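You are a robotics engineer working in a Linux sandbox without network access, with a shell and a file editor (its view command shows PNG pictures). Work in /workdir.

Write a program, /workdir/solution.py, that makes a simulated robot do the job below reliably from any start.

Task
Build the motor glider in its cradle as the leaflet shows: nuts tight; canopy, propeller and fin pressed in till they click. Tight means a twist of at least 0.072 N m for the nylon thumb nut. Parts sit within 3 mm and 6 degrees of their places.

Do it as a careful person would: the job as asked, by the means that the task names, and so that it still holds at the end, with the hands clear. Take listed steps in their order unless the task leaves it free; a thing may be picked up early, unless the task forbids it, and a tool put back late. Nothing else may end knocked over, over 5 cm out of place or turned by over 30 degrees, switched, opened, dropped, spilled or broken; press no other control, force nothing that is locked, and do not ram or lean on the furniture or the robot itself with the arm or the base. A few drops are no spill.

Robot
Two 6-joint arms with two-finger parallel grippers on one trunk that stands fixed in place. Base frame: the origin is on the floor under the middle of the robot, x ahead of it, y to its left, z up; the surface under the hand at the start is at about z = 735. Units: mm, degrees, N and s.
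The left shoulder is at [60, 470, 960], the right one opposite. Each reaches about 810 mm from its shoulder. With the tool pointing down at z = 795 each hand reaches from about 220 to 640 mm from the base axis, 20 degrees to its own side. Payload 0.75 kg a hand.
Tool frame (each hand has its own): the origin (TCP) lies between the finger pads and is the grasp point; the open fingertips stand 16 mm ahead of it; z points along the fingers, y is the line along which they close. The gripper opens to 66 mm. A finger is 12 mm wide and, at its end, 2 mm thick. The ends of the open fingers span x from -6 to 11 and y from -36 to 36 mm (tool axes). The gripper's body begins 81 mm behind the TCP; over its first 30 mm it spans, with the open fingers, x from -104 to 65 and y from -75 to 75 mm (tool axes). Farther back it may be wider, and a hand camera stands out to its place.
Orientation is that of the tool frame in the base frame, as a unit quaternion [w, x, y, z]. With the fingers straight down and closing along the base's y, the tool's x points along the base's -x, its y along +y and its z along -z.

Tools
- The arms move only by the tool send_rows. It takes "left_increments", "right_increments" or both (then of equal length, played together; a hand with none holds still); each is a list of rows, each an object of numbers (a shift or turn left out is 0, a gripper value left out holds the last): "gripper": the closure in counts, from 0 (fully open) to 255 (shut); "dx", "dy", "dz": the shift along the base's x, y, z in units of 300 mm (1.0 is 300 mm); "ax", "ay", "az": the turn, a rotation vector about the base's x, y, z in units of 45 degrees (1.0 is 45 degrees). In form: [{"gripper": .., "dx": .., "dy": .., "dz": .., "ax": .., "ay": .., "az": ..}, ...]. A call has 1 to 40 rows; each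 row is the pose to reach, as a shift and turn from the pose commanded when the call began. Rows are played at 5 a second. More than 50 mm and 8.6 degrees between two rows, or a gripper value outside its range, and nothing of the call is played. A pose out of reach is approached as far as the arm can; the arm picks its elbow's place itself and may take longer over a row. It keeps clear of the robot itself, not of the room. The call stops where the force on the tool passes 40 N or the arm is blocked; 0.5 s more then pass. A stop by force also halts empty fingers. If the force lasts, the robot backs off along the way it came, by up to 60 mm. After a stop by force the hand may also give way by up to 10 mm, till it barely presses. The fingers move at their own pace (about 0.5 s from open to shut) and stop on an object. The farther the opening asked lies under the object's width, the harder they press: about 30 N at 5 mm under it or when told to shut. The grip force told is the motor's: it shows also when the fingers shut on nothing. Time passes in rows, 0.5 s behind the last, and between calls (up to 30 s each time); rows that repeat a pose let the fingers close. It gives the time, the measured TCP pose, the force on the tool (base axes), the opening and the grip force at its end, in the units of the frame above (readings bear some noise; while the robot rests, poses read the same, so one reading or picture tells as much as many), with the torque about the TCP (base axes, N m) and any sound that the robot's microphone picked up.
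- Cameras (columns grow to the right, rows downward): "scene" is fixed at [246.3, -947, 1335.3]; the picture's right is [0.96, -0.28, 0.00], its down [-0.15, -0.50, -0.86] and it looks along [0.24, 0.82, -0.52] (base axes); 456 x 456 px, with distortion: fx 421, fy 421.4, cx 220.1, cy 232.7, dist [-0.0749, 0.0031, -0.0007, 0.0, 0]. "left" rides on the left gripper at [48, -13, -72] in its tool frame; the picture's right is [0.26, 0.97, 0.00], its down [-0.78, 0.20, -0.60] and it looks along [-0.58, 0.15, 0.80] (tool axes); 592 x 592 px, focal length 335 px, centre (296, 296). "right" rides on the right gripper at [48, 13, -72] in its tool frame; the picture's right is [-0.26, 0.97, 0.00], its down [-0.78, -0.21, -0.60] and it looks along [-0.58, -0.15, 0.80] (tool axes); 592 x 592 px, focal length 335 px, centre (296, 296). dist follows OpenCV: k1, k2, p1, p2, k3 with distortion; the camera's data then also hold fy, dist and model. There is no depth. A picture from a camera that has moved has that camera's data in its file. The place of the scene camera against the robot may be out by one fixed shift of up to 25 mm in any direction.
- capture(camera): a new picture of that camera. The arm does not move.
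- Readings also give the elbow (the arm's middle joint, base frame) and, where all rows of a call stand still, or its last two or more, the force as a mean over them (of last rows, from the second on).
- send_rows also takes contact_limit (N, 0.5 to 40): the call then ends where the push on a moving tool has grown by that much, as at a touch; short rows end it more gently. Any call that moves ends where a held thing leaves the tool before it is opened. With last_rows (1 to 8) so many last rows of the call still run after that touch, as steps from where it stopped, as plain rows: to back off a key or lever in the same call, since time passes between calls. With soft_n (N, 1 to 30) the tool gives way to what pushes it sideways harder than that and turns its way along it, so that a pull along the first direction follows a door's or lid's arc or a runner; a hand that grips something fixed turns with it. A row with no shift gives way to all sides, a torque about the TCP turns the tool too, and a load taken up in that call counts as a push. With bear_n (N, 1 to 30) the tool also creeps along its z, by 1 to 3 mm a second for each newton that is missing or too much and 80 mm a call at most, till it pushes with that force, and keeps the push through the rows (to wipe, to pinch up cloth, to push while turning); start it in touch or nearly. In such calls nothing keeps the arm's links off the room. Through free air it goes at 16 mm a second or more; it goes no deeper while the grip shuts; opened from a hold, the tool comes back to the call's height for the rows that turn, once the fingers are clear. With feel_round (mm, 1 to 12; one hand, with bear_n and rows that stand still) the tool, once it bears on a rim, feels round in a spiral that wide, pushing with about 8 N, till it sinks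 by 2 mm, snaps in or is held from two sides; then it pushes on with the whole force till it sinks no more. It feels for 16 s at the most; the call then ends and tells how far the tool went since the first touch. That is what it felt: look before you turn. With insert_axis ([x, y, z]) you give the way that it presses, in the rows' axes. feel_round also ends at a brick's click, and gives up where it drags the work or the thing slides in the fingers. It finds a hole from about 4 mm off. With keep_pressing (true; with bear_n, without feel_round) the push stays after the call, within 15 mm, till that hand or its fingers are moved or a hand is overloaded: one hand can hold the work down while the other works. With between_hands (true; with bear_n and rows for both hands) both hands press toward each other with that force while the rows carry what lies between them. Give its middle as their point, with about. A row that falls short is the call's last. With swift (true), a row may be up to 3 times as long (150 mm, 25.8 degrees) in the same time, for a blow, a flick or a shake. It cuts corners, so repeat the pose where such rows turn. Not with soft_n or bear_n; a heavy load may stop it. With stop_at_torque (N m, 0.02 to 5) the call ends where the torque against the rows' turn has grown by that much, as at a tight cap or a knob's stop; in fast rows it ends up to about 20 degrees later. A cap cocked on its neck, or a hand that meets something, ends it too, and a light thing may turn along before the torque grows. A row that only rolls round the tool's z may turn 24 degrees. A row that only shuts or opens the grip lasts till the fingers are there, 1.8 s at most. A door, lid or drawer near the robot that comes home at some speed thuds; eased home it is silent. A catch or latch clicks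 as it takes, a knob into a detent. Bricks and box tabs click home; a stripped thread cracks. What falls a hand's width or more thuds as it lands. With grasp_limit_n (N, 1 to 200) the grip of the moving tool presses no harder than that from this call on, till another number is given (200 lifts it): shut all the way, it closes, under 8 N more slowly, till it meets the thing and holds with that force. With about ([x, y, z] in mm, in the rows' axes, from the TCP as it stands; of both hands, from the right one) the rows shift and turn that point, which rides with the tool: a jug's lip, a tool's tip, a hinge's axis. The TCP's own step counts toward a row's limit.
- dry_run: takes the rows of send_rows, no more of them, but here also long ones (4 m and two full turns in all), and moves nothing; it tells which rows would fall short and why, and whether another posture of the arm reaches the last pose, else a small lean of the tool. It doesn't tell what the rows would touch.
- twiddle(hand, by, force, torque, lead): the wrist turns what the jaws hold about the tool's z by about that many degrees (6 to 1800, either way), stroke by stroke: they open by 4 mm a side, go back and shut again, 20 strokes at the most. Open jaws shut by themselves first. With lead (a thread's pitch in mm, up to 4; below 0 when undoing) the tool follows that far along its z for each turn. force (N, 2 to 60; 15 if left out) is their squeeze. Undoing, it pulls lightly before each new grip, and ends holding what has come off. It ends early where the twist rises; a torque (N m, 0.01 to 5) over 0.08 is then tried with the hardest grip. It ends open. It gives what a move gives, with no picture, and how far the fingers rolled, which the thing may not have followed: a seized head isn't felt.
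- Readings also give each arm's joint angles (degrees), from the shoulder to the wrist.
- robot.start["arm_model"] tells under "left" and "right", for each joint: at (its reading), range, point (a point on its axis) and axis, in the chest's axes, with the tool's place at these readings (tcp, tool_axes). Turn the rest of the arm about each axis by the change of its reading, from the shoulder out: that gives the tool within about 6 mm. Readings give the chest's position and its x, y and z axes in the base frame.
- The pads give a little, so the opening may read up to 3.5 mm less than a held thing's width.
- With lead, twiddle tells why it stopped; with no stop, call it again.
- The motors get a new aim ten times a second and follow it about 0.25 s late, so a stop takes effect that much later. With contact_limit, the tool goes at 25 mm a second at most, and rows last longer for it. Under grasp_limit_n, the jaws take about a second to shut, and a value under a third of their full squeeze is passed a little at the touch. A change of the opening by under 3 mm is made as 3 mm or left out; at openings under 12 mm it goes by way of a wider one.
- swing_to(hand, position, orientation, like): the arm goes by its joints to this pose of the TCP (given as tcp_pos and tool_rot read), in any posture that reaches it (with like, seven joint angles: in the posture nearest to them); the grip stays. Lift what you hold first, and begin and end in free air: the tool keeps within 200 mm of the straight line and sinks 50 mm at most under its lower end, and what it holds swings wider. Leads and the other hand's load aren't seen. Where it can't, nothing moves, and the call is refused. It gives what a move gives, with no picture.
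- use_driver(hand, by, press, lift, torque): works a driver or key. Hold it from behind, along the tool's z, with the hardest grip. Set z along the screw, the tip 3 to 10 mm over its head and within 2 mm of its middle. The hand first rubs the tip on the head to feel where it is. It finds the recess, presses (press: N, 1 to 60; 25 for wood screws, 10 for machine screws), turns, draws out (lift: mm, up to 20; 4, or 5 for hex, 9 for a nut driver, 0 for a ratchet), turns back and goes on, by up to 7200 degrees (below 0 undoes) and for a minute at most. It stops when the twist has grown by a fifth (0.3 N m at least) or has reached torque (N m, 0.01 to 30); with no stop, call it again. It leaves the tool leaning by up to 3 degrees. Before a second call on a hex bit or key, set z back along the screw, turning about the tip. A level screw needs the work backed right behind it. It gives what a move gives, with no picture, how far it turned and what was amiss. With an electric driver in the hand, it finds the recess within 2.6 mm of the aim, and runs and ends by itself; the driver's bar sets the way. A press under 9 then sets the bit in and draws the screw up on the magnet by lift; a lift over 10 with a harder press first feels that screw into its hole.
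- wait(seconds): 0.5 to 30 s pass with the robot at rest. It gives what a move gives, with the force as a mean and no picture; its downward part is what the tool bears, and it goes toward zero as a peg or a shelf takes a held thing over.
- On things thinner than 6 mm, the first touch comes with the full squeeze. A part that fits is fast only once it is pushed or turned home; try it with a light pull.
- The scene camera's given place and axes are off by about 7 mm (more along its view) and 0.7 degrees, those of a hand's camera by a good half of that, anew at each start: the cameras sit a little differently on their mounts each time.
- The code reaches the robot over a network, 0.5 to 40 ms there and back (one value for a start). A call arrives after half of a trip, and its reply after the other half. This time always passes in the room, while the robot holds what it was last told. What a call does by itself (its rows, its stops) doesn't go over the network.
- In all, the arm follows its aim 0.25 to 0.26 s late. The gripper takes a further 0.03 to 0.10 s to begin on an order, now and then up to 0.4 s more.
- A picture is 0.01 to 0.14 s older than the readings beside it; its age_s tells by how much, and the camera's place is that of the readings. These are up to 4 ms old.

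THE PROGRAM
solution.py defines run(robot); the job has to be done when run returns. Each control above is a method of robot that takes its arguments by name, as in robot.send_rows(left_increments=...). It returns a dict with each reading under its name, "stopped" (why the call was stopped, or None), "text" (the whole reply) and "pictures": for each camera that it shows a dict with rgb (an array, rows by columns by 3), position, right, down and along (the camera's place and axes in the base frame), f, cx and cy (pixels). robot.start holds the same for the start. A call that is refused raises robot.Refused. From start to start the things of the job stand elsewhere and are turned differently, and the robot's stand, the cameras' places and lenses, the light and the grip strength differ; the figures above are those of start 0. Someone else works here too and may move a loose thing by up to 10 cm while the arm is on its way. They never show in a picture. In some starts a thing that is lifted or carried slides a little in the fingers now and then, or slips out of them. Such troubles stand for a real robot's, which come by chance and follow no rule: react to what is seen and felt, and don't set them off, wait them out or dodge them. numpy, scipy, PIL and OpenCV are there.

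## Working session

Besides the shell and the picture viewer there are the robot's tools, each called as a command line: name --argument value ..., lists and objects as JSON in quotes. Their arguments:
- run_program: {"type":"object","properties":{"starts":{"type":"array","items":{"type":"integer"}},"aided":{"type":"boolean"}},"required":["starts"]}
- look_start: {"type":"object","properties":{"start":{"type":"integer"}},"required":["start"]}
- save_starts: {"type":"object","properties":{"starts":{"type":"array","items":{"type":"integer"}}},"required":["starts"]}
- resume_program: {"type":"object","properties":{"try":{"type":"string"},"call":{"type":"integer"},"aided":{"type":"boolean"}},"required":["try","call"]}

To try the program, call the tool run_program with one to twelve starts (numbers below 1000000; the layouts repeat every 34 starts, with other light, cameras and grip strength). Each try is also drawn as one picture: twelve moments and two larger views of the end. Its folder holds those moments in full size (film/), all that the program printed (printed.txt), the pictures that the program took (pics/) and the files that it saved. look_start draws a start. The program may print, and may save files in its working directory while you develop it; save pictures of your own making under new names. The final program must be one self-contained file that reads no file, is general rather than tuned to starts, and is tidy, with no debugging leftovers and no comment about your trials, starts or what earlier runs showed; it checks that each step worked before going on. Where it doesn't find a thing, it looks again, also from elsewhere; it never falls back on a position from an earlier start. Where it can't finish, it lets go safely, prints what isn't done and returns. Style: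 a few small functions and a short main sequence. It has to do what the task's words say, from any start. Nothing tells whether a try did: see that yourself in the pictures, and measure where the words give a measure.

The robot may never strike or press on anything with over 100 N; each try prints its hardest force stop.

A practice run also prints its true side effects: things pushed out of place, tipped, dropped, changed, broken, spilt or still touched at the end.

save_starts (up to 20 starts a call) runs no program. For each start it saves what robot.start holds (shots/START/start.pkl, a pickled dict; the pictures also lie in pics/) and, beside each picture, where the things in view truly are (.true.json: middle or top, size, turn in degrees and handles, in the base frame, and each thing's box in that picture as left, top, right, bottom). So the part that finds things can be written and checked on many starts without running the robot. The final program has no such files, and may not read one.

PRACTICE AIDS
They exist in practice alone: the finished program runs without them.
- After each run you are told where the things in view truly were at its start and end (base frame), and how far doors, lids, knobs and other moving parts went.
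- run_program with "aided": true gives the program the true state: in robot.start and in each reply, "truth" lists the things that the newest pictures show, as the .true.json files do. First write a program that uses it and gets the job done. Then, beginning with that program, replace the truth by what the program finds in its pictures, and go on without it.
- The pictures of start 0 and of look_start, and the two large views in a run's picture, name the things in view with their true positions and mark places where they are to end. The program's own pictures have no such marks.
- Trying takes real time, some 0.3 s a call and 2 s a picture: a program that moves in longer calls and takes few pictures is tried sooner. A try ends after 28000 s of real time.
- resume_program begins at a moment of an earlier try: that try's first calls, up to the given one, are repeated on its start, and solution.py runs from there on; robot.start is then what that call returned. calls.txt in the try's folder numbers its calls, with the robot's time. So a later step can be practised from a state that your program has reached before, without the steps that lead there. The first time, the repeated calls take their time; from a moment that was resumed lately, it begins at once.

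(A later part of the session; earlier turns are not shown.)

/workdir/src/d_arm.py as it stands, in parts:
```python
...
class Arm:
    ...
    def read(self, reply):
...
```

View /workdir/pics/m.png

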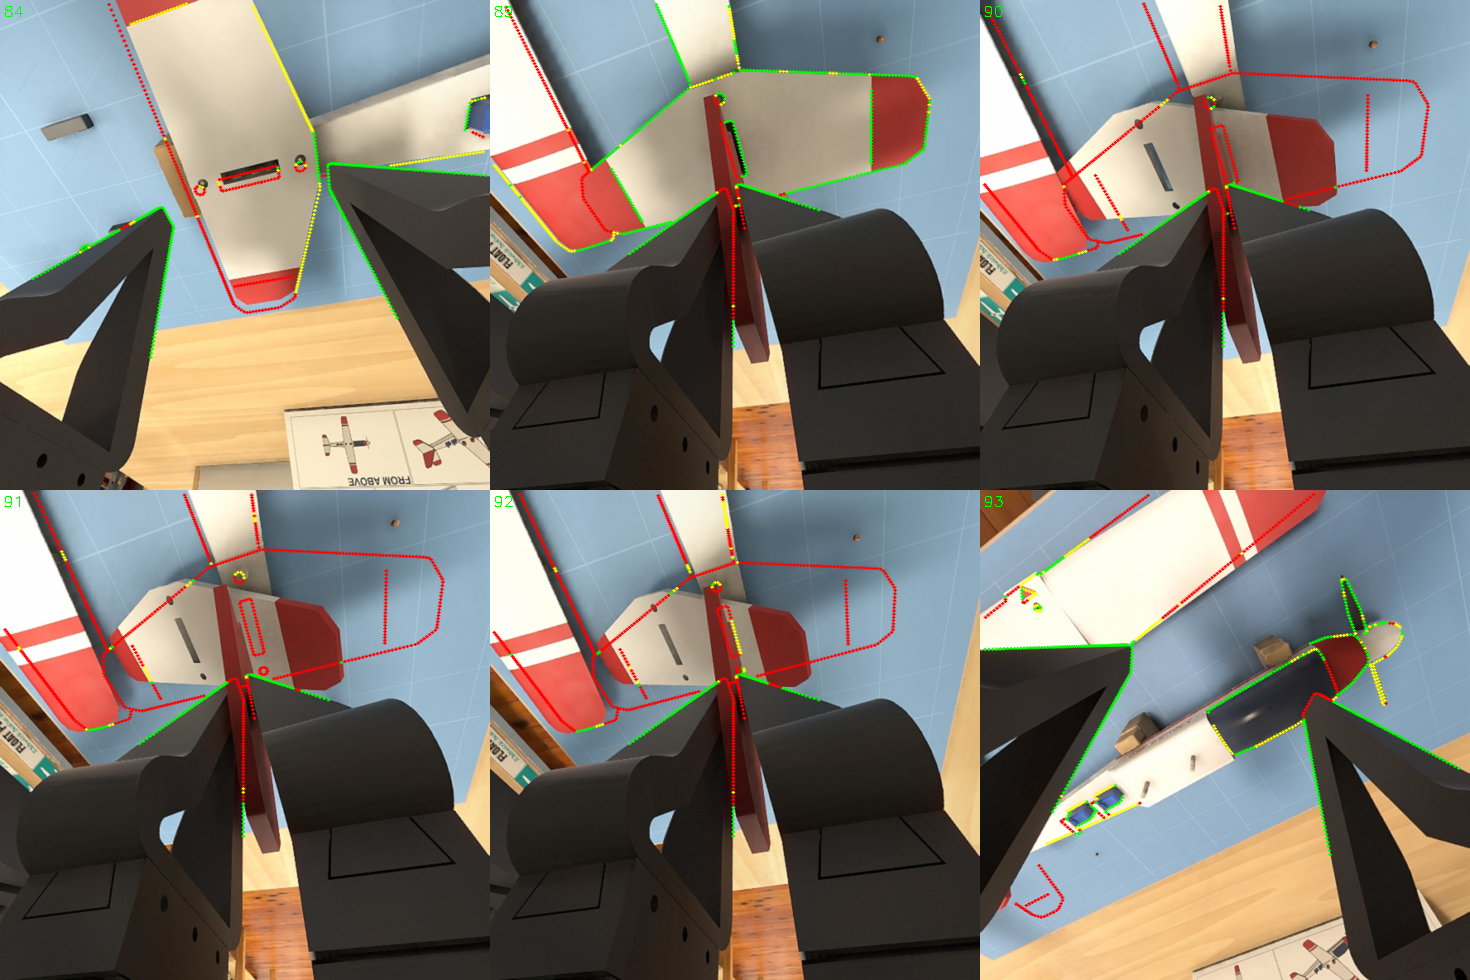

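```bash
cd /workdir/dev; python - <<'EOF'
import glob,re
for d in sorted(glob.glob('/workdir/runs/04[5-9]*')+glob.glob('/workdir/runs/05[0-5]*')):
    try: L=open(d+'/log.txt').read().split('\n')
    except: continue
    i=[k for k,l in enumerate(L) if 'CHECKPOINT over7' in l]
    if not i: continue
    o=[]
    for l in L[i[0]-1:i[0]+60]:
        w=l.split()
        if len(w)<4: continue
        if w[3] in('peck','push'): o.append(w[3][:2]+' '+re.sub(r'(\.\d)\d',r'\1',' '.join(w[4:])).replace(' 0. ]',']'))
        if w[3]=='offset': o.append('o'+w[4][:4])
        if w[3]=='!!': o.append(w[-1].strip("'}"))
        if w[3] in('TROUBLE',) or 'done7' in l or len(o)>9: break
    print(d[-12:],' | '.join(o)[:260])
EOF
```

```text
046_start171 o22.7 | pe 2.6 [-1.1 -1.2] [-2.9 -2.8 8.9] | o16.2 | pe 5.3 [-2.6 0.5] [-7.4 -3.7 13.1] | pe 5.3 [-2.2 0.0] [-7.7 -3.3 13.9] | o16.2 | pe 6.1 [0.3 1.1] [-7.7 -2.8 13.1] | pe -1.0 [-0.5 -3.0] [-4.5 -1.4 6.2] | o1.56 | pu 3.0 1.2 [1.8 1.2] [-3.3 -1.6 9.8]
046_start176 o23.0 | pe 4.8 [-1.8 -0.3] [-4.8 -2.9 10.4] | pe 3.2 [-3.8 -0.6] [-5.3 -2.6 10.5] | pe 1.4 [1.1 0.5] [-0.5 -0.5 -0.2] | o16.2 | pe 0.2 [-0.6 -0.8] [-2.3 -1.6 1.8] | o3.05 | pu 3.0 1.1 [1.4 0.6] [-3. -1.9 9.5] | snap | pu 5.5 0.4 [0.4 0.0] [-4.8 -2. 14.4]
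046_start178 o22.3 | pe 6.0 [-2.5 -2.1] [-5.6 -3.8 8.9] | pe 5.0 [-2.1 -1.1] [-5.6 -4.4 8.7] | pe 5.8 [0.6 0.8] [-2.8 -3.5 8.7] | o16.6 | pe -3.3 [-0.6 -0.8] [-3.1 -1.8 -0.4] | o4.46 | pu 3.0 1.9 [1.1 0.5] [-1.6 -1.9 10.4] | snap | pu 5.5 1.1 [ 0.4 -0.2] [-2.1 -1.4 7.5]
046_start179 o22.9 | pe 5.5 [-1.2 -0.9] [-3.7 -2. 10.1] | pe 3.3 [-2.8 -0.8] [-4.5 -2.8 8.9] | pe 3.0 [-0.7 -0.7] [-4.1 -3.6 8.2] | o16.5 | pe 5.7 [-1.6 0.1] [-6.7 -3.7 13.5] | pe 2.1 [1.3 0.5] [-4.8 -1.4 3.2] | o13.2 | pe -0.5 [ 0.3 -1.7] [-2.6 -1.7 4.8] | o1.91
046_start180 o22.9 | pe 4.0 [-0.9 -1.7] [-3.3 -2.6 8.6] | pe 2.8 [-2.8 -0.1] [-5.6 -3.2 10.6] | o16.4 | pe 6.1 [0.4 0.6] [-4.7 -4.3 14. ] | o16.1 | pe 5.9 [-1.6 -0.9] [-7.8 -3.9 14.1] | pe -0.8 [0.1 0.7] [-2. -1.4 1.6] | o4.29 | pu 3.0 2.6 [0.3 0.4] [-2.5 -1.1 8.9]
046_start181 o22.7 | pe 4.7 [-1.5 -0.2] [-2.8 -2.2 8.8] | pe 4.3 [-2.9 0.9] [-3.1 -1.6 7.5] | pe 3.7 [-1.5 0.7] [-3.9 -2.8 7.3] | o16.3 | pe 5.7 [-1.4 -0.5] [-6.3 -3.5 11.4] | pe 5.2 [-1.1 -1.8] [-7.5 -4.1 12.6] | pe 0.5 [0.4 0.8] [-3.3 -0.9 3.6] | o5.84 | pu 3.0 1.7 [1.9 
048_start188 o22.5 | pe 3.8 [-0.2 -1.5] [-3.5 -2.2 8.5] | pe 3.8 [-2.2 0.9] [-3.7 -2.7 8. ] | pe 3.9 [-1.5 0.2] [-4.8 -2.2 8.8] | o16.1 | pe 5.0 [-1.7 -0.2] [-7.4 -1.3 12. ] | pe 4.6 [-0.6 -0.9] [-6.2 -3.4 12.2] | pe 0.5 [ 1.6 -0.2] [-3.7 -0.3 3.4] | o6.49 | pu 3.0 1.7 [1.
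048_start189 o22.5 | pe 4.1 [-2.1 -1.7] [-4.1 -3.1 8.7] | pe 3.6 [-4.0 -0.4] [-6.1 -3.2 10.1] | pe 3.7 [-2. -0.5] [-4.9 -3. 10.4] | o16.7 | pe 5.9 [-1.4 -0.5] [-7.7 -5.7 13.3] | pe 5.4 [-0.4 -0.4] [-6.7 -3.6 13.1] | pe -2.3 [0.3 0.0] [-4.8 -0.8 2.1] | o2.54 | pu 3.0 1.9 [1
048_start190 o22.5 | pe 2.5 [-1.6 -1.0] [-3.4 -1.7 7.3] | o15.2 | pe 4.2 [-2.4 0.7] [-4.2 -2.9 11.3] | pe 3.2 [-1.8 -0.7] [-5.1 -3.2 11.4] | o15.3 | pe -1.7 [0.6 0.3] [-2.2 -0.8 0.7] | o3.48 | pu 3.0 2.7 [0.2 0.0] [-1.6 -1.4 10.9] | snap
048_start191 o22.1 | pe 4.6 [-1.3 -0.4] [-2.9 -2. 8.8] | pe 3.6 [-2.7 1.0] [-2.1 -2.4 6.2] | pe 4.3 [-0.4 -0.3] [-3.2 -2. 9.3] | o16.0 | pe 4.6 [-2.8 0.3] [-5. -2.7 9.3] | pe 5.3 [-1.3 -0.6] [-5. -3.3 11.9] | pe -0.4 [0.5 0.1] [-2.7 -0.5 2.7] | o6.19 | pu 3.0 0.9 [1.7 0.7]
048_start193 o22.9 | pe 4.0 [-1.5 -1.5] [-3.4 -1.9 7.9] | pe 3.2 [-1.4 0.0] [-3.2 -2.5 8.5] | pe 3.2 [-0.8 0.2] [-4.7 -2.4 9.6] | o16.0 | pe 5.8 [-0.5 0.7] [-6.1 -4. 17.1] | pe 4.4 [-0.5 -0.3] [-6.3 -2.1 12.5] | pe -1.3 [0.8 0.4] [-2.4 -0.2 2.6] | o5.22 | pu 3.0 2.3 [0.7 0
048_start194 o22.2 | pe 4.2 [-0.9 -0.1] [-2.5 -2.1 7.4] | pe 3.4 [-2.7 0.5] [-3.5 -1.6 7.7] | pe 3.1 [-1.9 0.1] [-3.8 -2.5 7.9] | o15.7 | pe 5.5 [-0.5 0.2] [-5.1 -2.1 10.1] | pe 6.1 [-0.2 0.5] [-5.6 -2.4 10.9] | pe -0.5 [1.1 0.4] [-2.4 -0.5 2.1] | o6.25 | snap
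048_start195 o24.1 | pe 4.8 [-0.6 -1.4] [-2.9 -2. 8.9] | pe 3.6 [-3.2 0.8] [-3.7 -1.2 6.1] | pe 4.0 [-2.1 -1.0] [-4.4 -1.8 8.5] | o16.7 | pe 5.4 [-3.3 0.2] [-5.7 -3.4 11.6] | pe 4.5 [-2.7 0.0] [-6.3 -5.3 13.1] | pe -0.5 [0.5 0.2] [-4.5 0.1 2.9] | o5.14 | pu 3.0 1.4 [0.3 0.
048_start196 o22.4 | pe 4.6 [-0.6 -1.5] [-3.7 -3.8 9.4] | pe 4.6 [-1.7 0.6] [-5.3 -2.9 9.2] | pe 3.8 [-1.3 0.9] [-4.8 -2.1 8.9] | o16.3 | pe 1.9 [1.0 0.8] [-4.6 -0.6 5. ] | o8.83 | pu 3.0 2.5 [0.5 0.3] [-4.6 -1.3 12.5] | snap | pu 5.5 1.7 [0.0 0.6] [-4.1 -1.7 14.1]
048_start198 o22.3 | pe 4.9 [-1.8 -1.7] [-4.7 -2.6 9.9] | pe 3.6 [-4.0 0.8] [-4.8 -2.4 10.5] | pe 4.6 [-1.8 0.7] [-4.2 -2.8 9.8] | o16.2 | pe 6.2 [-1.1 0.3] [-5.5 -3. 13.5] | pe 5.3 [-0.8 0.1] [-6. -3.9 14.1] | pe 0.4 [0.9 1.3] [-3.3 0.4 2.2] | o8.09 | snap
048_start204 o22.8 | pe 4.3 [-1.4 -1.9] [-3. -3. 8.4] | pe 2.8 [-3.4 -1.0] [-5. -2.6 10.2] | o16.7 | pe 5.3 [-2.4 -0.0] [-6.9 -3.2 14.1] | o12.2 | snap | pu 3.0 1.2 [2.3 0.7] [-7.6 -4.5 17.3]
051_start207 o26.3 | pe 7.4 [-0.7 0.0] [-8.4 -4.5 20.7] | pe 6.5 [-0.9 -1.2] [-9.1 -5.6 20.5] | pe 7.2 [-0.2 -0.0] [-7.5 -4.2 20.1] | o16.0 | o51.5 | o23.8 | pe 12.4 [0.0 0.7] [-15.5 -9. 31.4] | pe 10.9 [-2.8 2.2] [-12.5 -6.4 27.1] | pe 8.6 [-1.8 0.0] [-14.7 -7.7 27.2]
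051_start209 o20.8 | snap | pe 18.6 [1.8 3.0] [-2.5 -2.8 14.9] | pe 18.8 [1.1 2.1] [-2.2 -3.5 16.2] | pe 19.2 [0.8 1.5] [-2.6 -2. 16. ] | o19.4 | o50.4 | o19.5 | pe 6.4 [ 2.4 -2.2] [-1.4 -2.4 13.3] | pe 6.6 [ 2.0 -1.3] [-2.2 -3.1 14. ]
051_start211 o23.7 | pe 4.5 [-1.7 -0.9] [-4.2 -2.6 8.8] | pe 0.8 [1.0 0.4] [-0.4 -0.3 0.6] | o9.39 | pu 3.0 1.2 [-0.0 -0.1] [-0.5 -0.1 7.6] | snap | pu 5.5 0.4 [-0.1 0.0] [-0.8 0.5 8.8]
051_start212 o22.1 | pe 0.7 [0.5 0.1] [0.1 0.6 0.5] | o9.49 | snap | pu 3.0 0.7 [0.7 0.1] [-0.1 1.9 10.5]
051_start213 o22.6 | pe 5.3 [ 0.4 -0.9] [-2.2 -1.4 8.7] | pe 5.2 [ 0.1 -0.8] [-2. -1.3 8.3] | pe 3.8 [0.7 0.0] [-1.7 -0.5 4. ] | o13.5 | o45.9 | o22.1 | pe 3.2 [3. 0.6] [ 0.6 -0.3 1.3] | pop | pe 8.0 [ 1.8 -0.2] [-2.7 -1.8 10.6]
052_start243 o22.6 | pe 4.5 [-0.1 -1.4] [-3.4 -1.8 7.8] | pe 0.8 [0.3 0.1] [0.8 0.6 0.6] | o9.80 | pu 0.3 1.9 [1.4 0.0] [-0.3 -0.5 4.6] | snap | pu 2.8 0.4 [1.2 0.0] [1. 2.2 6.1]
052_start247 o24.3 | pe 1.6 [ 1.3 -0.4] [0.9 0.3 1.1] | o9.84 | pu 0.3 -0.8 [ 0.3 -0.6] [-0.1 0.1 0.7] | pu 2.8 -4.3 [-1.8 -1.8] [-0.3 -0.2 1.2] | pu 5.3 -7.6 [-1.6 -2.6] [ 0.1 -0.9 0.3] | pu 7.8 -12.8 [-4.8 -4.6] [-2.7 -1.5 0.3]
052_start266 o23.3 | pe -0.3 [0.3 0.6] [-0.9 0.1 1.6] | o9.05 | pu 0.3 2.0 [ 1.4 -0.0] [-0.8 0.5 9.1] | pu 2.8 2.0 [1.8 0.1] [ 1.1 0.6 11.7] | pu 5.3 2.0 [1.8 0.] [ 0.9 1.4 11.6] | snap | pu 7.8 1.2 [1.1 0.3] [ 2.7 2.4 10.7]
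053_start274 o23.4 | pe 4.8 [ 0.9 -0.3] [-2.3 -1.6 9.3] | pe 4.7 [-0.2 0.4] [-1.4 -0.7 8.8] | pe 0.0 [-0.2 0.1] [ 0.1 -0.2 0.9] | o8.79 | snap | pu 0.3 0.6 [0.6 0.5] [-0.4 0.8 6.4]
053_start275 o22.6 | pe 0.7 [0.2 1.2] [0.5 0. 0.6] | o9.82 | pu 0.3 1.7 [-0.5 -0.2] [ 0. -0.6 7.1] | snap | pu 2.8 0.7 [-0. 0.1] [-0.8 0.6 8.3]
053_start277 o22.5 | pe 4.9 [-0.1 0.2] [-1.5 -0.9 9.4] | pe 4.8 [-0. 0.6] [-1.2 -1.3 9.9] | pe 6.5 [ 2.6 -0.6] [-0.4 -0.2 9.2] | o15.5 | o45.8 | o42.9 | o23.0 | pe 6.8 [2.3 0.3] [-1.9 -0.7 10.3] | pe 7.1 [ 1.2 -0.4] [-1.9 -1.7 9.2]
053_start278 o22.5 | pe 6.3 [0.3 0.8] [-2.5 -1.6 8.5] | pe 4.4 [-0.3 -0.9] [-2.9 -2. 8.3] | pe 0.0 [0.1 0.5] [1.2 0.5 0.9] | o9.11 | pu 0.3 1.9 [ 0.3 -0.] [1.1 1. 6.1] | pu 2.8 1.5 [0.6 0.2] [0.6 0.5 9. ] | pu 5.3 1.4 [0.4 0.] [1.7 0. 9.5] | snap | pu 7.8 0.8 [0.4 0.] [ 1.
053_start280 o22.5 | pe 1.6 [ 0.7 -0.6] [-0.4 0.3 0.3] | o10.5 | pu 0.3 1.6 [1.2 0.3] [0.5 0.1 8.8] | snap | pu 2.8 0.6 [ 0.5 -0.] [1. 2. 7.]
053_start282 o23.6 | pe -0.0 [0.7 1.] [-0.1 0.7 0.8] | o8.47 | pu 0.3 1.5 [-0.2 0.3] [-1.7 -0.1 5.6] | pu 2.8 1.1 [0.3 0.4] [-0.8 -0.9 8.9] | snap | pu 5.3 0.2 [-0.1 0.1] [-0.2 1. 10.3]
055_start240 o22.7 | pe 4.9 [1.4 1.4] [-2.8 -2.3 6.2] | pop | pe 7.6 [ 0.9 -0.6] [-2.6 -1.6 9.2] | pe 6.2 [-1.0 -1.2] [-1.6 -2.8 9.4] | o15.3 | o44.5 | o44.9 | o24.0 | pop
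055_start241 o24.0 | pe 5.0 [-0.5 -0.2] [-1.8 -1.3 7.9] | pe -0.0 [0.0 0.0] [0. 0. 1.5] | o8.88 | pu 0.3 2.1 [ 1.1 -0.0] [ 0. -0.7 4.4] | snap | pu 2.8 0.9 [0.6 0.3] [-0.2 1.4 5.6]
055_start244 o22.5 | pe 3.6 [0.9 1.0] [-1.8 -0.2 5.7] | pe 6.0 [1.7 0.8] [-2.8 -1.5 10.6] | pop | pe 6.4 [ 0.5 -0.6] [-1.3 -1.5 10. ] | o15.5 | snap | o46.2 | thud
055_start245 o23.3 | pe 0.5 [0.3 0.4] [-0.1 1.3 1.2] | o9.86 | pu 0.3 2.2 [1.2 0.6] [-0.5 0.8 5.4] | snap | pu 2.8 0.7 [0.7 0.6] [1. 2.4 5.4]
055_start248 o24.1 | pe -0.0 [ 0.6 -0.1] [-0.1 -0.3 1. ] | o8.96 | pu 0.3 1.1 [1.1 0.2] [-0.6 -0.7 8.4] | pu 2.8 1.0 [1.1 0.2] [0.7 2. 9. ] | snap | pu 5.3 0.2 [0.4 0.0] [1.9 3.3 7. ]
055_start250 o24.0 | pe 4.7 [ 0.6 -0.2] [-3.3 -0.8 9.9] | pe 5.8 [-0. -0.5] [-3. -1.3 10.4] | pe 4.9 [-0.6 -0.8] [-4.1 -3.1 8.8] | o17.4 | o41.6 | o21.9 | pe 1.6 [1.5 0.7] [-0.8 0.9 2.3] | o10.5 | pu 0.3 2.0 [0.7 0.3] [-1.1 0.1 7. ]
055_start253 o22.2 | pe 1.6 [0.4 0.7] [0.3 0.3 1.5] | o10.7 | pu 0.3 1.7 [0.3 0.4] [0.3 0.5 8.1] | pu 2.8 1.4 [0.8 0.6] [ 0.9 0.6 10.1] | snap | pu 5.3 0.5 [0.4 0.1] [ 1.8 1.8 11.3]
055_start256 o23.2 | pe 5.2 [-0.1 -0.1] [-1.1 -1. 9.5] | pe 6.2 [-1.2 0.5] [-3.2 -1.4 10.8] | pe -0.1 [ 0.9 -0.1] [-0.1 0.3 0.6] | o8.84 | pu 0.3 1.5 [1.3 0.4] [0.3 1.5 8.4] | pu 2.8 1.4 [1.1 0.3] [ 1.5 1.4 10.2] | snap | pu 5.3 1.0 [0.7 0.9] [1.3 2.3 7.3]
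055_start257 o22.7 | pe 5.1 [ 0.5 -0.0] [-1.5 -1.4 7.9] | pe 0.4 [0.3 0.] [0.3 1. 1.7] | o9.52 | pu 0.3 1.8 [1.1 0.7] [-1.1 0.3 4.8] | snap | pu 2.8 0.6 [0.7 0.9] [-0.4 1.6 9. ]
055_start263 o22.0 | pe 0.6 [0.7 0.9] [0.4 0.1 1.4] | o9.71 | snap | pu 0.3 0.4 [0.4 0.3] [-0.2 -0.2 6.4]
055_start267 o24.2 | pe -0.3 [0.4 0.3] [0. 0.5 1.1] | o8.82 | pu 0.3 1.5 [0.1 0.3] [-0.2 0.7 6.4] | snap | pu 2.8 0.3 [0.5 0.2] [-0.7 0.7 10.2]
055_start268 o22.7 | pe 5.0 [-0.1 0.5] [-1.4 -0.5 6.9] | pe 4.6 [-0.3 0.2] [-1.4 -1.4 8.7] | pe 5.3 [0.8 0.4] [-2.4 -1.1 8.2] | o16.0 | o43.4 | o23.1 | pe 0.4 [0.5 0.8] [0.6 1. 0.8] | o9.57 | pu 0.3 1.9 [1.5 0.1] [-0.6 0.4 4.4]
```

```bash
cd /workdir; cat solution.py; wc src/*; cat src/h_job.py
```

```text
import sys;sys.path[:0]=['/workdir/src','/workdir/dev'];sys.dont_write_bytecode=True
from x14 import run
   224   1222   9631 src/a_geom.py
   109    973   6959 src/b_model.py
   282   2210  17677 src/c_view.py
   293   1942  16029 src/d_arm.py
   148   1242   8727 src/e_kit.py
   223   1503  12074 src/f_plan.py
   545   4234  32338 src/g_find.py
   519   3092  23344 src/h_job.py
   204    984   8284 src/i_main.py
  2547  17402 135063 total
from g_find import *  #DEV


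# ---------------------------------------------------------------- taking and putting down

def rehearse(arm, goal, straight, way=Z):
    """Practises an approach short of its end, until the hand arrives on the mark."""
    for attempt in range(4):
        arm.close_in(goal, straight, way)
        miss = arm.miss(goal, apply(goal, PINCH))
        note('rehearsed', miss)  #DEV
        if norm(miss[:3]) < 2.5:
            break


def arrive(arm, goal, straight, way=Z):
    """Comes to a pose, again if the hand ends off the mark."""
    for attempt in range(6):
        arm.close_in(goal, straight, way)
        miss = arm.miss(goal, apply(goal, PINCH))
        note('arrived', miss, arm.force)  #DEV
        if norm(miss[:3]) < 1.6 + 0.4 * attempt:
            return
        if miss[:3] @ way > 3 and arm.force @ way > 7:
            break
    raise Trouble('the hand does not get there')


def approach(bench, arm, part, hold, gap):
    """Brings the open hand over a part and makes sure that the grip still suits how it lies; gives the height to come down from."""
    tool = part.frame @ hold
    pinch, points = apply(tool, PINCH), apply(part.frame, part.cloud)
    rise = points[norm((points - pinch)[:, :2], axis=1) < 45, 2].max() - pinch[2] + 6
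    rise = max(rise, bench.headroom(apply(tool, hand_cloud(gap)[0]), part))
    bench.travel(arm, pose((rise + 10) * Z) @ tool @ pose(-25 * Z), gap)
    view = arm.look()
    if not measure(bench, arm, view, part, part.frame) and len(view.samples(part.shape, part.frame, screens(bench, arm, part))[0]) > 20:
        part.lose(pinch)
        raise Trouble(f'the {part.name} is not where it was')
    if norm(between(tool, part.frame @ hold, pinch)) > 6 and not bench.opening(part, part.frame, hold, part.widths[part.grip], 1.5):
        raise Trouble(f'the {part.name} needs another grip')
    return rise


def take(bench, arm, part, hold, rise):
    """Grips a part with the tool at a pose in the part's frame; it lines up with the fingers in the grip planned."""
    width = part.widths[part.grip]
    rehearse(arm, pose((rise + 2) * Z) @ part.frame @ hold, min(rise, 18))
    measure(bench, arm, arm.look(), part, part.frame)
    arrive(arm, part.frame @ hold, rise)
    arm.grip(0, 7 if part.foam and width > 10 else 200)
    arm.step([np.zeros(6)] * 2)
    arm.load, arm.hold, arm.width = part, inv(arm.tool) @ part.frame, width
    note('gripped', arm.gap, arm.squeeze, width, between(hold, inv(arm.hold))[:3], arm.force)  #DEV
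    if not arm.holds():
        raise Trouble(f'the {part.name} was missed')
    arm.hold[1, 3] -= apply(arm.hold @ hold, PINCH)[1]
    skew = rotvec(inv(part.grips[part.grip]) @ hold)
    measure_load(bench, arm, arm.look(), spread(2, 1, 1, 2, 1, 3), np.linspace(skew, 0 * skew, 1 + round(norm(skew) / 6)))


def pull(bench, arm, shift):
    """Draws the held part away and tells whether it has come free; if it sticks or the glider comes along, takes it back."""
    start = arm.tool
    on_glider = room([(bench.glider, bench.fuselage)], apply(start @ arm.hold, arm.load.cloud)) < 4
    arm.glide(pose(shift) @ start)
    if arm.force[2] < -7 or (on_glider and comes_along(bench, arm, (arm.tool - start)[:3, 3])):
        arm.glide(pose(-shift) @ arm.tool)
        return False
    return True


def lift(bench, arm):
    """Raises the part just gripped clear of the things round it."""
    part, shift, start = arm.load, bench.way_out(arm), arm.tool
    height = max(part.depth + 15, bench.headroom(apply(start, arm.cloud(arm.gap)) + shift)) + 8
    note('lift', shift, height)  #DEV
    for step in [5 * Z, 5 * Z + shift] if shift.any() else []:
        arm.glide(pose(step) @ start)
    if not pull(bench, arm, height * Z + shift + (start - arm.tool)[:3, 3]):
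        part.fast = seat_near(bench, part, apply(start, PINCH)) is not None and apply(start, PINCH)[2] > 45
        raise Trouble(f'the {part.name} does not come free')
    part.source, part.frame = part.frame if apply(start, PINCH)[2] < 45 else part.source, None


def release(bench, arm):
    """Opens the fingers, slowly where foam has to spring back, and draws them clear."""
    part = arm.load
    part.frame, arm.load = arm.tool @ arm.hold, None
    gap = bench.opening(part, part.frame, inv(arm.hold), arm.width) or arm.width + 7
    if part.foam and arm.gap < arm.width - 4:
        arm.step([np.zeros(6)] * 12, np.linspace(arm.gap, arm.width + 3.5, 12))
    arm.grip(gap)
    arm.glide(pose(35 * Z) @ arm.tool)


def look_at_load(bench, arm, doubt):
    view = arm.look()
    if not arm.holds():
        raise Trouble(f'the {arm.load.name} has slipped out')
    measure_load(bench, arm, view, doubt)
    return view


def put_down(bench, arm, frame):
    """Sets the held part down on the board."""
    part = arm.load
    bench.travel(arm, pose(40 * Z) @ frame @ inv(arm.hold))
    look_at_load(bench, arm, spread(0.7, 0.3, 0.7, 0.3, 1, 0.3))
    goal = frame @ inv(arm.hold)
    rehearse(arm, pose(12 * Z) @ goal, 12)
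    part.frame = frame
    arm.close_in(pose(-Z) @ goal, 12)
    arm.push(goal, -Z, frame[:3, 3], 2)
    arm.relax()
    release(bench, arm)
    part.frame = moved(frame, (part.frame - frame)[:3, 3] * (1, 1, 0))


def unload(bench, arm):
    """Puts the held part back in its holder or, if it has none or the grip doesn't suit that, on the handiest free place."""
    part = arm.load
    frames = np.array([part.source, *bench.lays(part, part.steady)[0]])
    tools = frames @ inv(arm.hold)
    costs = strain(arm.joints_at(tools)) + 10 * tools[:, 2, 2] - 2 * frames[:, 2, 2]
    costs[0] += 4 if part.home is None or part.upset else -4
    suits = (frame for frame in frames[np.argsort(costs)[:40]] if bench.opening(part, frame, inv(arm.hold), arm.width, 2))
    put_down(bench, arm, next(suits, part.source))


# ---------------------------------------------------------------- seating

def seat_at(bench, part, height):
    return bench.fuselage @ pose(part.way * (part.thread + height)) @ part.seat


def holding(bench, arm, height):
    """The tool's pose with the held part that far out of its seat."""
    return seat_at(bench, arm.load, height) @ inv(arm.hold)


def drop_height(arm):
    """From how far over its seat the held part is let go, for it and the fingertips to clear the pins."""
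    return arm.load.depth + 0.5 + max(-apply(inv(arm.hold), PINCH)[2], 0)


def offset(bench, arm):
    """How far the held part is out of its seat, and how far beside it."""
    shift = between(seat_at(bench, arm.load, 0), arm.tool @ arm.hold)[:3]
    return shift @ arm.load.way, shift - shift @ arm.load.way * arm.load.way


def check_load(bench, arm, slid, sunk):
    """Measures the held part and the glider from where the hand is; tells whether the glider is seen."""
    view = look_at_load(bench, arm, spread(0.7, 0.3, 0.7, 0.5, 2, 0.3))
    seen = measure_glider(bench, arm, view, seat_at(bench, arm.load, arm.load.depth)[:3, 3], slid, sunk)
    note('offset', *offset(bench, arm), rotvec(arm.tool @ arm.hold @ inv(seat_at(bench, arm.load, 0))))  #DEV
    return seen > 0.6


def peephole(bench, arm):
    """A pose near the seat in which the held part hides little of it."""
    part, mouth, choices = arm.load, seat_at(bench, arm.load, arm.load.depth)[:3, 3], []
    for shift in ((0, 0, 25), (-30, 0, 25), (30, 0, 25), (0, -45, 30), (0, 45, 30), (0, 70, 25), (-65, 0, 25), (65, 0, 25)):
        tool = pose(shift) @ holding(bench, arm, part.depth + 5)
        view = View.planned(tool @ arm.mount)
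        points, tangents, _ = view.samples(bench.glider, bench.fuselage, [(part.shape, tool @ arm.hold), (fingers(arm.gap), tool)])
        weights = 1 / (1 + (norm(apply(bench.fuselage, points) - mouth, axis=1) / 60) ** 2)
        free = room(bench.obstacles(), apply(tool @ arm.hold, part.cloud)) > 10
        choices.append((min(*(weights @ tangents[:, :2] ** 2), 12) - norm(shift) / 15 + 100 * free - min(strain(arm.joints_at(tool)), 50), tool))
    return max(choices, key=lambda choice: choice[0])[1]


def hover(bench, arm):
    """Measures the seat, and brings the held part in front of it."""
    part = arm.load
    bench.travel(arm, peephole(bench, arm))
    if not check_load(bench, arm, 3, 0.3) or astray(bench, 15):
        settle(bench)
        bench.travel(arm, peephole(bench, arm))
        check_load(bench, arm, 3, 0.3)
    tool = holding(bench, arm, drop_height(arm) if part.drops else 0 if part.clicks else 2)
    if room(bench.obstacles(), apply(tool, hand_cloud(arm.gap)[0])) < -2 or strain(arm.joints_at(tool), 6) == np.inf:
        part.shun()
        raise Trouble(f'the {part.name} sits badly in the fingers')
    if not part.way @ Z and bench.other(arm).aim is None:
        hold_board(bench, bench.other(arm))
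    rehearse(arm, holding(bench, arm, part.depth + 7), 12, part.way)
    check_load(bench, arm, 0.3, 0.3)


def tipped(bench, arm):
    """By how many degrees the held part is turned from its seat."""
    return norm(rotvec(inv(seat_at(bench, arm.load, 0)) @ arm.tool @ arm.hold)[:2 if arm.load.thread else 3])


def shove(bench, arm, height, force, allowance=(0, 0, 0)):
    """Pushes the held part to a height over its seat. A click is its own only if it is about there."""
    part = arm.load
    arm.push(pose(allowance) @ holding(bench, arm, height), -force * part.way, seat_at(bench, part, height)[:3, 3], 2)
    part.clicked |= bool(part.clicks and arm.clicked and offset(bench, arm)[0] < 6)


def follows(bench, arm, height):
    """Pushes the held part lightly to a height over its seat; tells whether it goes there without tipping in the fingers."""
    shove(bench, arm, height, 1)
    check_load(bench, arm, 1, 2)
    return offset(bench, arm)[0] < height + 4.5 and tipped(bench, arm) < 9


def enter(bench, arm, dither):
    """Offers the held part to its seat and that much to either side; tells whether it went in instead of meeting the rim."""
    part, allowance = arm.load, np.zeros(3)
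    past = min(7, 0.65 * part.depth)
    height = part.depth - past
    for side in (0, 1, -1):
        arm.close_in(pose(allowance + side * dither) @ holding(bench, arm, height), past + 11, part.way)
        out, aside = offset(bench, arm)
        note('peck', out - height, aside, arm.force)  #DEV
        aside -= side * dither
        allowance = aside * (1 - 1.2 / max(norm(aside), 2)) + (out - height) * part.way
        if out < height + 3 or side < 0:
            check_load(bench, arm, 1, 2)
            out, aside = offset(bench, arm)
            if tipped(bench, arm) > 7:
                break
            if out < height + past / 2 and norm(aside) < (2.5 if height < 10 else 1.7):
                return height < 10 or follows(bench, arm, height - 5)
    return False


def poise(bench, arm):
    """Brings the held part exactly over its seat, to drop in when it is let go; tells whether it is there."""
    height, allowance = drop_height(arm), np.zeros(3)
    for attempt in range(14):
        arm.close_in(pose(allowance) @ holding(bench, arm, height), 8, pause=7)
        out, aside = offset(bench, arm)
        note('poise', out, aside, arm.force)  #DEV
        allowance = 0.4 * aside
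        if norm(aside) < 0.5 + attempt / 25 and out < height + 1:
            return True
    return False


def press(bench, arm):
    """Pushes the held part home, lightly or harder and harder until it clicks; tells whether it got there."""
    part, allowance = arm.load, np.zeros(3)
    for force in np.arange(0.3, 11 if part.name == 'canopy' else 21, 2.5) if part.clicks else [2]:
        shove(bench, arm, 0, force, allowance)
        out, aside = offset(bench, arm)
        allowance -= 0.7 * aside
        note('push', force, out, aside, arm.force)  #DEV
        if part.clicked or norm(aside) > 5 or out * part.way[2] < -6:
            break
    arm.relax()
    return part.clicked or (part.way @ Z and -6 < out < 2.5)


def fingertip(point, lean, azimuth=0):
    """The pose of the shut fingers at a point, leaning away from the robot."""
    turn = rot(azimuth * Z) @ rot((180 - lean) * Y)
    return pose(point - turn @ PINCH, turn)


def touch(bench, arm, tool):
    """Brings the shut fingers down to a pose."""
    bench.travel(arm, pose(40 * Z) @ tool, 0)
    arm.look()
    rehearse(arm, pose(15 * Z) @ tool, 10)
    arm.close_in(tool, 15)


def handiest(bench, point, rather_left=0):
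    """The arm that comes down on a point most upright, the left one being allowed that much more lean, and its pose there."""
    choices = []
    for arm, lean, skew in itertools.product(bench.free(), range(0, 36, 2), (0, -25, 25)):
        tool = fingertip(point, lean, arm.joints_at(fingertip(point, 0))[0] + skew)
        cost = lean + abs(skew) / 5 + 2 * strain(arm.joints_at(pose(20 * Z) @ tool))
        choices.append((cost - rather_left * (arm.side == 'left'), arm, tool))
    return min(choices, key=lambda choice: choice[0])[1:]


def tamp(bench, point, forces, start=None):
    """Presses the shut fingers on a point, coming from a start, with these forces in turn; gives the arm and whether it has clicked."""
    arm, tool = handiest(bench, point)
    touch(bench, arm, pose(Z + (0 if start is None else start - point)) @ tool)
    for force in forces:
        arm.push(tool, -force * Z, point, 2 if start is None else 8)
        note('tamp', force, arm.miss(tool, point)[:3], arm.force)  #DEV
        if (clicked := arm.clicked) or norm(arm.miss(tool, point)[:2]) > 6:
            break
    withdraw(arm)
    arm.grip(66)
    return arm, clicked


def withdraw(arm):
    arm.relax()
    arm.glide(pose(40 * Z) @ arm.tool)


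# ---------------------------------------------------------------- the glider in its cradle

def astray(bench, slack):
    """Whether the glider has rolled, or slid by more than the slack."""
    return abs(bench.fuselage[2, 0]) > 0.06 or abs(bench.fuselage[1, 3]) > slack


def roll_back(bench):
    """Rights the glider by pressing on its high side, between the studs."""
    crown = np.array([13 * np.sign(bench.fuselage[2, 0]), np.mean(STUDS), 80])
    crown[2] += 9 * any(part.done for part in bench.parts if part.name == 'wing')
    tamp(bench, apply(moved(FUSELAGE_HOME, bench.fuselage[1, 3] * Y), crown), [5], apply(bench.fuselage, crown))


def slide_back(bench):
    """Draws the glider to the stop behind its tail, by its front stud."""
    stud = np.array([0, STUDS[0], 94.5])
    arm, tool = handiest(bench, apply(bench.fuselage, stud))
    bench.travel(arm, pose(30 * Z) @ tool, 30)
    measure_glider(bench, arm, arm.look(), apply(tool, PINCH), 3, 0.3)
    point, slid = apply(bench.fuselage, stud), bench.fuselage[1, 3]
    tool = pose(point - apply(tool, PINCH)) @ tool
    rehearse(arm, pose(14 * Z) @ tool, 12)
    arrive(arm, tool, 14)
    arm.grip(0, 8)
    arm.push(pose(-slid * Y) @ arm.tool, -1.5 * np.sign(slid) * Y, point, 8)
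    arm.relax()
    arm.grip(30)
    arm.glide(pose(35 * Z) @ arm.tool)
    note('slid back', slid)  #DEV
    bench.fuselage = FUSELAGE_HOME


def settle(bench):
    """Looks how the glider lies in its cradle, and sets it straight."""
    for arm in bench.free():
        if arm.aim is not None:
            withdraw(arm)
    for attempt in range(4):
        find_glider(bench)
        if not astray(bench, 2):
            return
        (roll_back if astray(bench, np.inf) else slide_back)(bench)
    raise Trouble('the glider does not lie straight in its cradle')


# ---------------------------------------------------------------- the board

HANDY, NEAREST, LONGEST_PULL = 430, 385, 150
MIDDLE_POST = [((-13, 0, 38), 20, 40)]
END_HOLDERS = [((-10, 379, 3), 20, 10), ((-13, 145, 38), 20, 40)], [((-25, -285, 3), 32, 10), ((96, -385, 3), 30, 20)]


def take_hold(bench, arm, handles):
    """Grips the first free one of some fixtures of the board, each a point with a width and a lean; tells whether it has."""
    for point, width, lean in handles:
        tool, (cloud, slack) = fingertip(np.array(point), lean), hand_cloud(width + 20)
        way = -tool[:3, 2]
        if room(bench.obstacles()[1:], apply(tool, cloud), slack) > 1:
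            bench.travel(arm, pose(50 * way + 15 * Z) @ tool, width + 20)
            arm.look()
            rehearse(arm, pose(25 * way) @ tool, 12, way)
            arrive(arm, tool, 25, way)
            arm.grip(0)
            note('handle', arm.side, arm.gap, arm.miss(tool, point))  #DEV
            if abs(arm.gap - width) < 4:
                return True
            arm.glide(pose(45 * way) @ arm.tool, width + 20)
    return False


def haul(bench, arms, stroke, force):
    """Slides the board with the hands that hold it, each giving that force along x, and finds it again."""
    starts, rows = [arm.tool for arm in arms], {}
    shares = (1 - np.cos(np.pi * np.clip(np.arange(-4, 36) / 28, 0, 1))) / 2
    efforts = np.interp(np.arange(40), (-1, 4, 32, 37), (0, force, force, 0))
    for arm, start in zip(arms, starts):
        path = [pose(share * stroke) @ start for share in shares]
        aims = [arm.pushing(tool, effort * X, apply(tool, PINCH)) for tool, effort in zip(path, efforts)]
        rows[arm.side + '_increments'] = as_rows([between(tool_for(arm.joints), tool_for(aim)) for aim in aims])
        arm.aim = tool_for(aims[-1])
    reply = bench.robot.send_rows(**rows)
    for arm in arms:
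        arm.read(reply)
        arm.aim = None if reply['stopped'] else arm.aim
    shift = np.mean([(arm.tool - start)[:3, 3] for arm, start in zip(arms, starts)], 0) * (1, 1, 0)
    note('stroke', [between(start, arm.tool) for arm, start in zip(arms, starts)], arms[0].force)  #DEV
    for arm in bench.arms:
        arm.board_moved(shift)
    for arm in arms:
        arm.relax()
        arm.grip(arm.gap + 20)
        arm.glide(pose(-45 * arm.tool[:3, 2] + 10 * Z) @ arm.tool)
    for part in bench.parts:
        if part.frame is not None and apply(part.frame, part.cloud)[:, 2].min() < -3:
            part.lose(part.frame[:3, 3] - shift)
    bench.park(*arms[1:])
    for arm in bench.arms:
        find_bearings(bench, arm, 1)
    note('board', [arm.board[:3, 3] for arm in bench.arms], [heading(arm.board) for arm in bench.arms])  #DEV


def draw_board(bench, distance):
    """Draws the board nearer by the cradle's middle post; tells whether it has come."""
    arm, before = max(bench.arms, key=lambda arm: arm.joints_at(fingertip(MIDDLE_POST[0][0], 40))[2]), bench.board_distance()
    for attempt in range(3):
        if bench.board_distance() > distance + 16 + 18 * (distance == HANDY) and take_hold(bench, arm, MIDDLE_POST):
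            haul(bench, [arm], (distance - bench.board_distance()) * (X - 0.1 * np.sign(arm.shoulder[1]) * Y), -11)
    return bench.board_distance() < before - 8


def return_board(bench):
    """Pushes the board back to where it stood, by the holders near its ends."""
    for attempt in range(3):
        stroke = (bench.board_home - bench.board_place()) * (1, 1, 0)
        if norm(stroke) < 20:
            return
        bench.park(*bench.arms)
        arms = [arm for arm, handles in zip(bench.arms, END_HOLDERS) if take_hold(bench, arm, handles)]
        if arms:
            haul(bench, arms, stroke, 12 * unit(stroke)[0] / len(arms))
    raise Trouble('the board is not back in its place')


def hold_board(bench, arm):
    """Presses the board down with the shut fingers, so that it stays put under a push from the side."""
    cloud, slack = hand_cloud(0)
    tools = [fingertip(point, lean) for point in corners(np.arange(-30, 91, 15), np.arange(-390, -239, 15), [0]) for lean in (0, 10, 20)]
    for tool in sorted(tools, key=lambda tool: strain(arm.joints_at(tool)) + 5 * tool[2, 2]):
        if room(bench.things(), apply(tool, cloud), slack) > 15:
            touch(bench, arm, tool)
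            arm.push(tool, -25 * Z, apply(tool, PINCH))
            return


# ---------------------------------------------------------------- the nuts

def about_tool(arm, turns):
    """Rows that roll the tool about its own z."""
    return np.outer(turns, np.r_[0, 0, 0, tool_for(arm.joints)[:3, 2]])


def roll(arm, turns, gaps):
    """Opens the fingers and rolls the wrist through some angles, with a gap for each; gives the reason of a stop."""
    return arm.rows(about_tool(arm, np.r_[np.linspace(arm.joints[5], turns[0], 4), turns] - arm.joints[5]), 4 * [22] + gaps)


def straddle(bench, nut):
    """Brings the open fingertips down round a nut on its stud; gives the arm.

    Strokes draw the glider away from the arm's shoulder, and from the left that is against the stop behind its tail.
    """
    arm, tool = handiest(bench, seat_at(bench, nut, 3)[:3, 3], 40)
    bench.travel(arm, pose(30 * Z) @ tool, 24)
    inspect(bench, nut, arm)
    if not entered(bench, nut):
        raise Trouble('the nut is not on its stud')
    tool = pose((nut.frame[:3, 3] - apply(tool, PINCH - 0.4 * X)) * (1, 1, 0)) @ tool
    bench.travel(arm, pose(30 * Z) @ tool, 24)
    rehearse(arm, pose(14 * Z) @ tool, 12)
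    arrive(arm, tool, 14)
    note('straddle', arm.side, angle(arm.tool[:3, 2], -Z), misfit(bench, nut), bench.fuselage[:3, 3])  #DEV
    return arm


def twist(arm, middle, **options):
    """Gives the nut one firm stroke; tells whether it has held out against the torque at which that was to stop."""
    roll(arm, 2 * [middle - 20], 2 * [10])
    stopped = arm.rows(about_tool(arm, np.arange(5, 41, 5)), 10, **options)
    note('twist', options, 'torque' in stopped, arm.joints[5] - middle, -arm.moment @ tool_for(arm.joints)[:3, 2], arm.gap, arm.squeeze)  #DEV
    return 'torque' in stopped and 12.5 < arm.gap < 19


def run_down(arm, middle, height):
    """Spins a nut down from a height with light strokes, half a millimetre a batch; tells whether it has come to a stop."""
    stroke = np.linspace(-34, 34, 4)
    for batch in range(int(2 * max(height, 0)) + 6):
        if batch > 2 * height - 1 and twist(arm, middle, stop_at_torque=0.09):
            return True
        stopped = roll(arm, middle + np.tile(np.r_[-stroke, stroke], 5)[4:], (5 * (4 * [22] + 4 * [13]))[4:])
        note('strokes', arm.gap, arm.squeeze, apply(arm.tool, PINCH), arm.force)  #DEV
        if stopped or not 13.5 < arm.gap < 23:
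            break
    return False


def clamp(arm, middle):
    """Twists a nut until it has twice held out against twice the torque asked for; tells whether it has.

    A stop turns the wrist back a little, so the last stroke runs to its end.
    """
    stops = 0
    for _ in range(8):
        stops += twist(arm, middle, stop_at_torque=0.14)
        if stops == 2 or not 12.5 < arm.gap < 19:
            break
    twist(arm, middle)
    return stops == 2


def tighten(bench, nut):
    """Runs a nut down until it stops, clamps it with a fresh grip and makes sure that it lies on the wing."""
    clamps = 0
    for attempt in range(10):
        arm, tight = straddle(bench, nut), False
        middle = arm.joints[5]
        if clamps:
            tight, clamps = clamp(arm, middle), clamps - 1
        elif run_down(arm, middle, misfit(bench, nut)[0]):
            clamps = 2
        arm.grip(24)
        roll(arm, [middle], [24])
        arm.glide(pose(35 * Z) @ arm.tool)
        if tight:
            inspect(bench, nut, arm)
            if is_home(bench, nut):
                return
    raise Trouble('the nut does not get tight')
```

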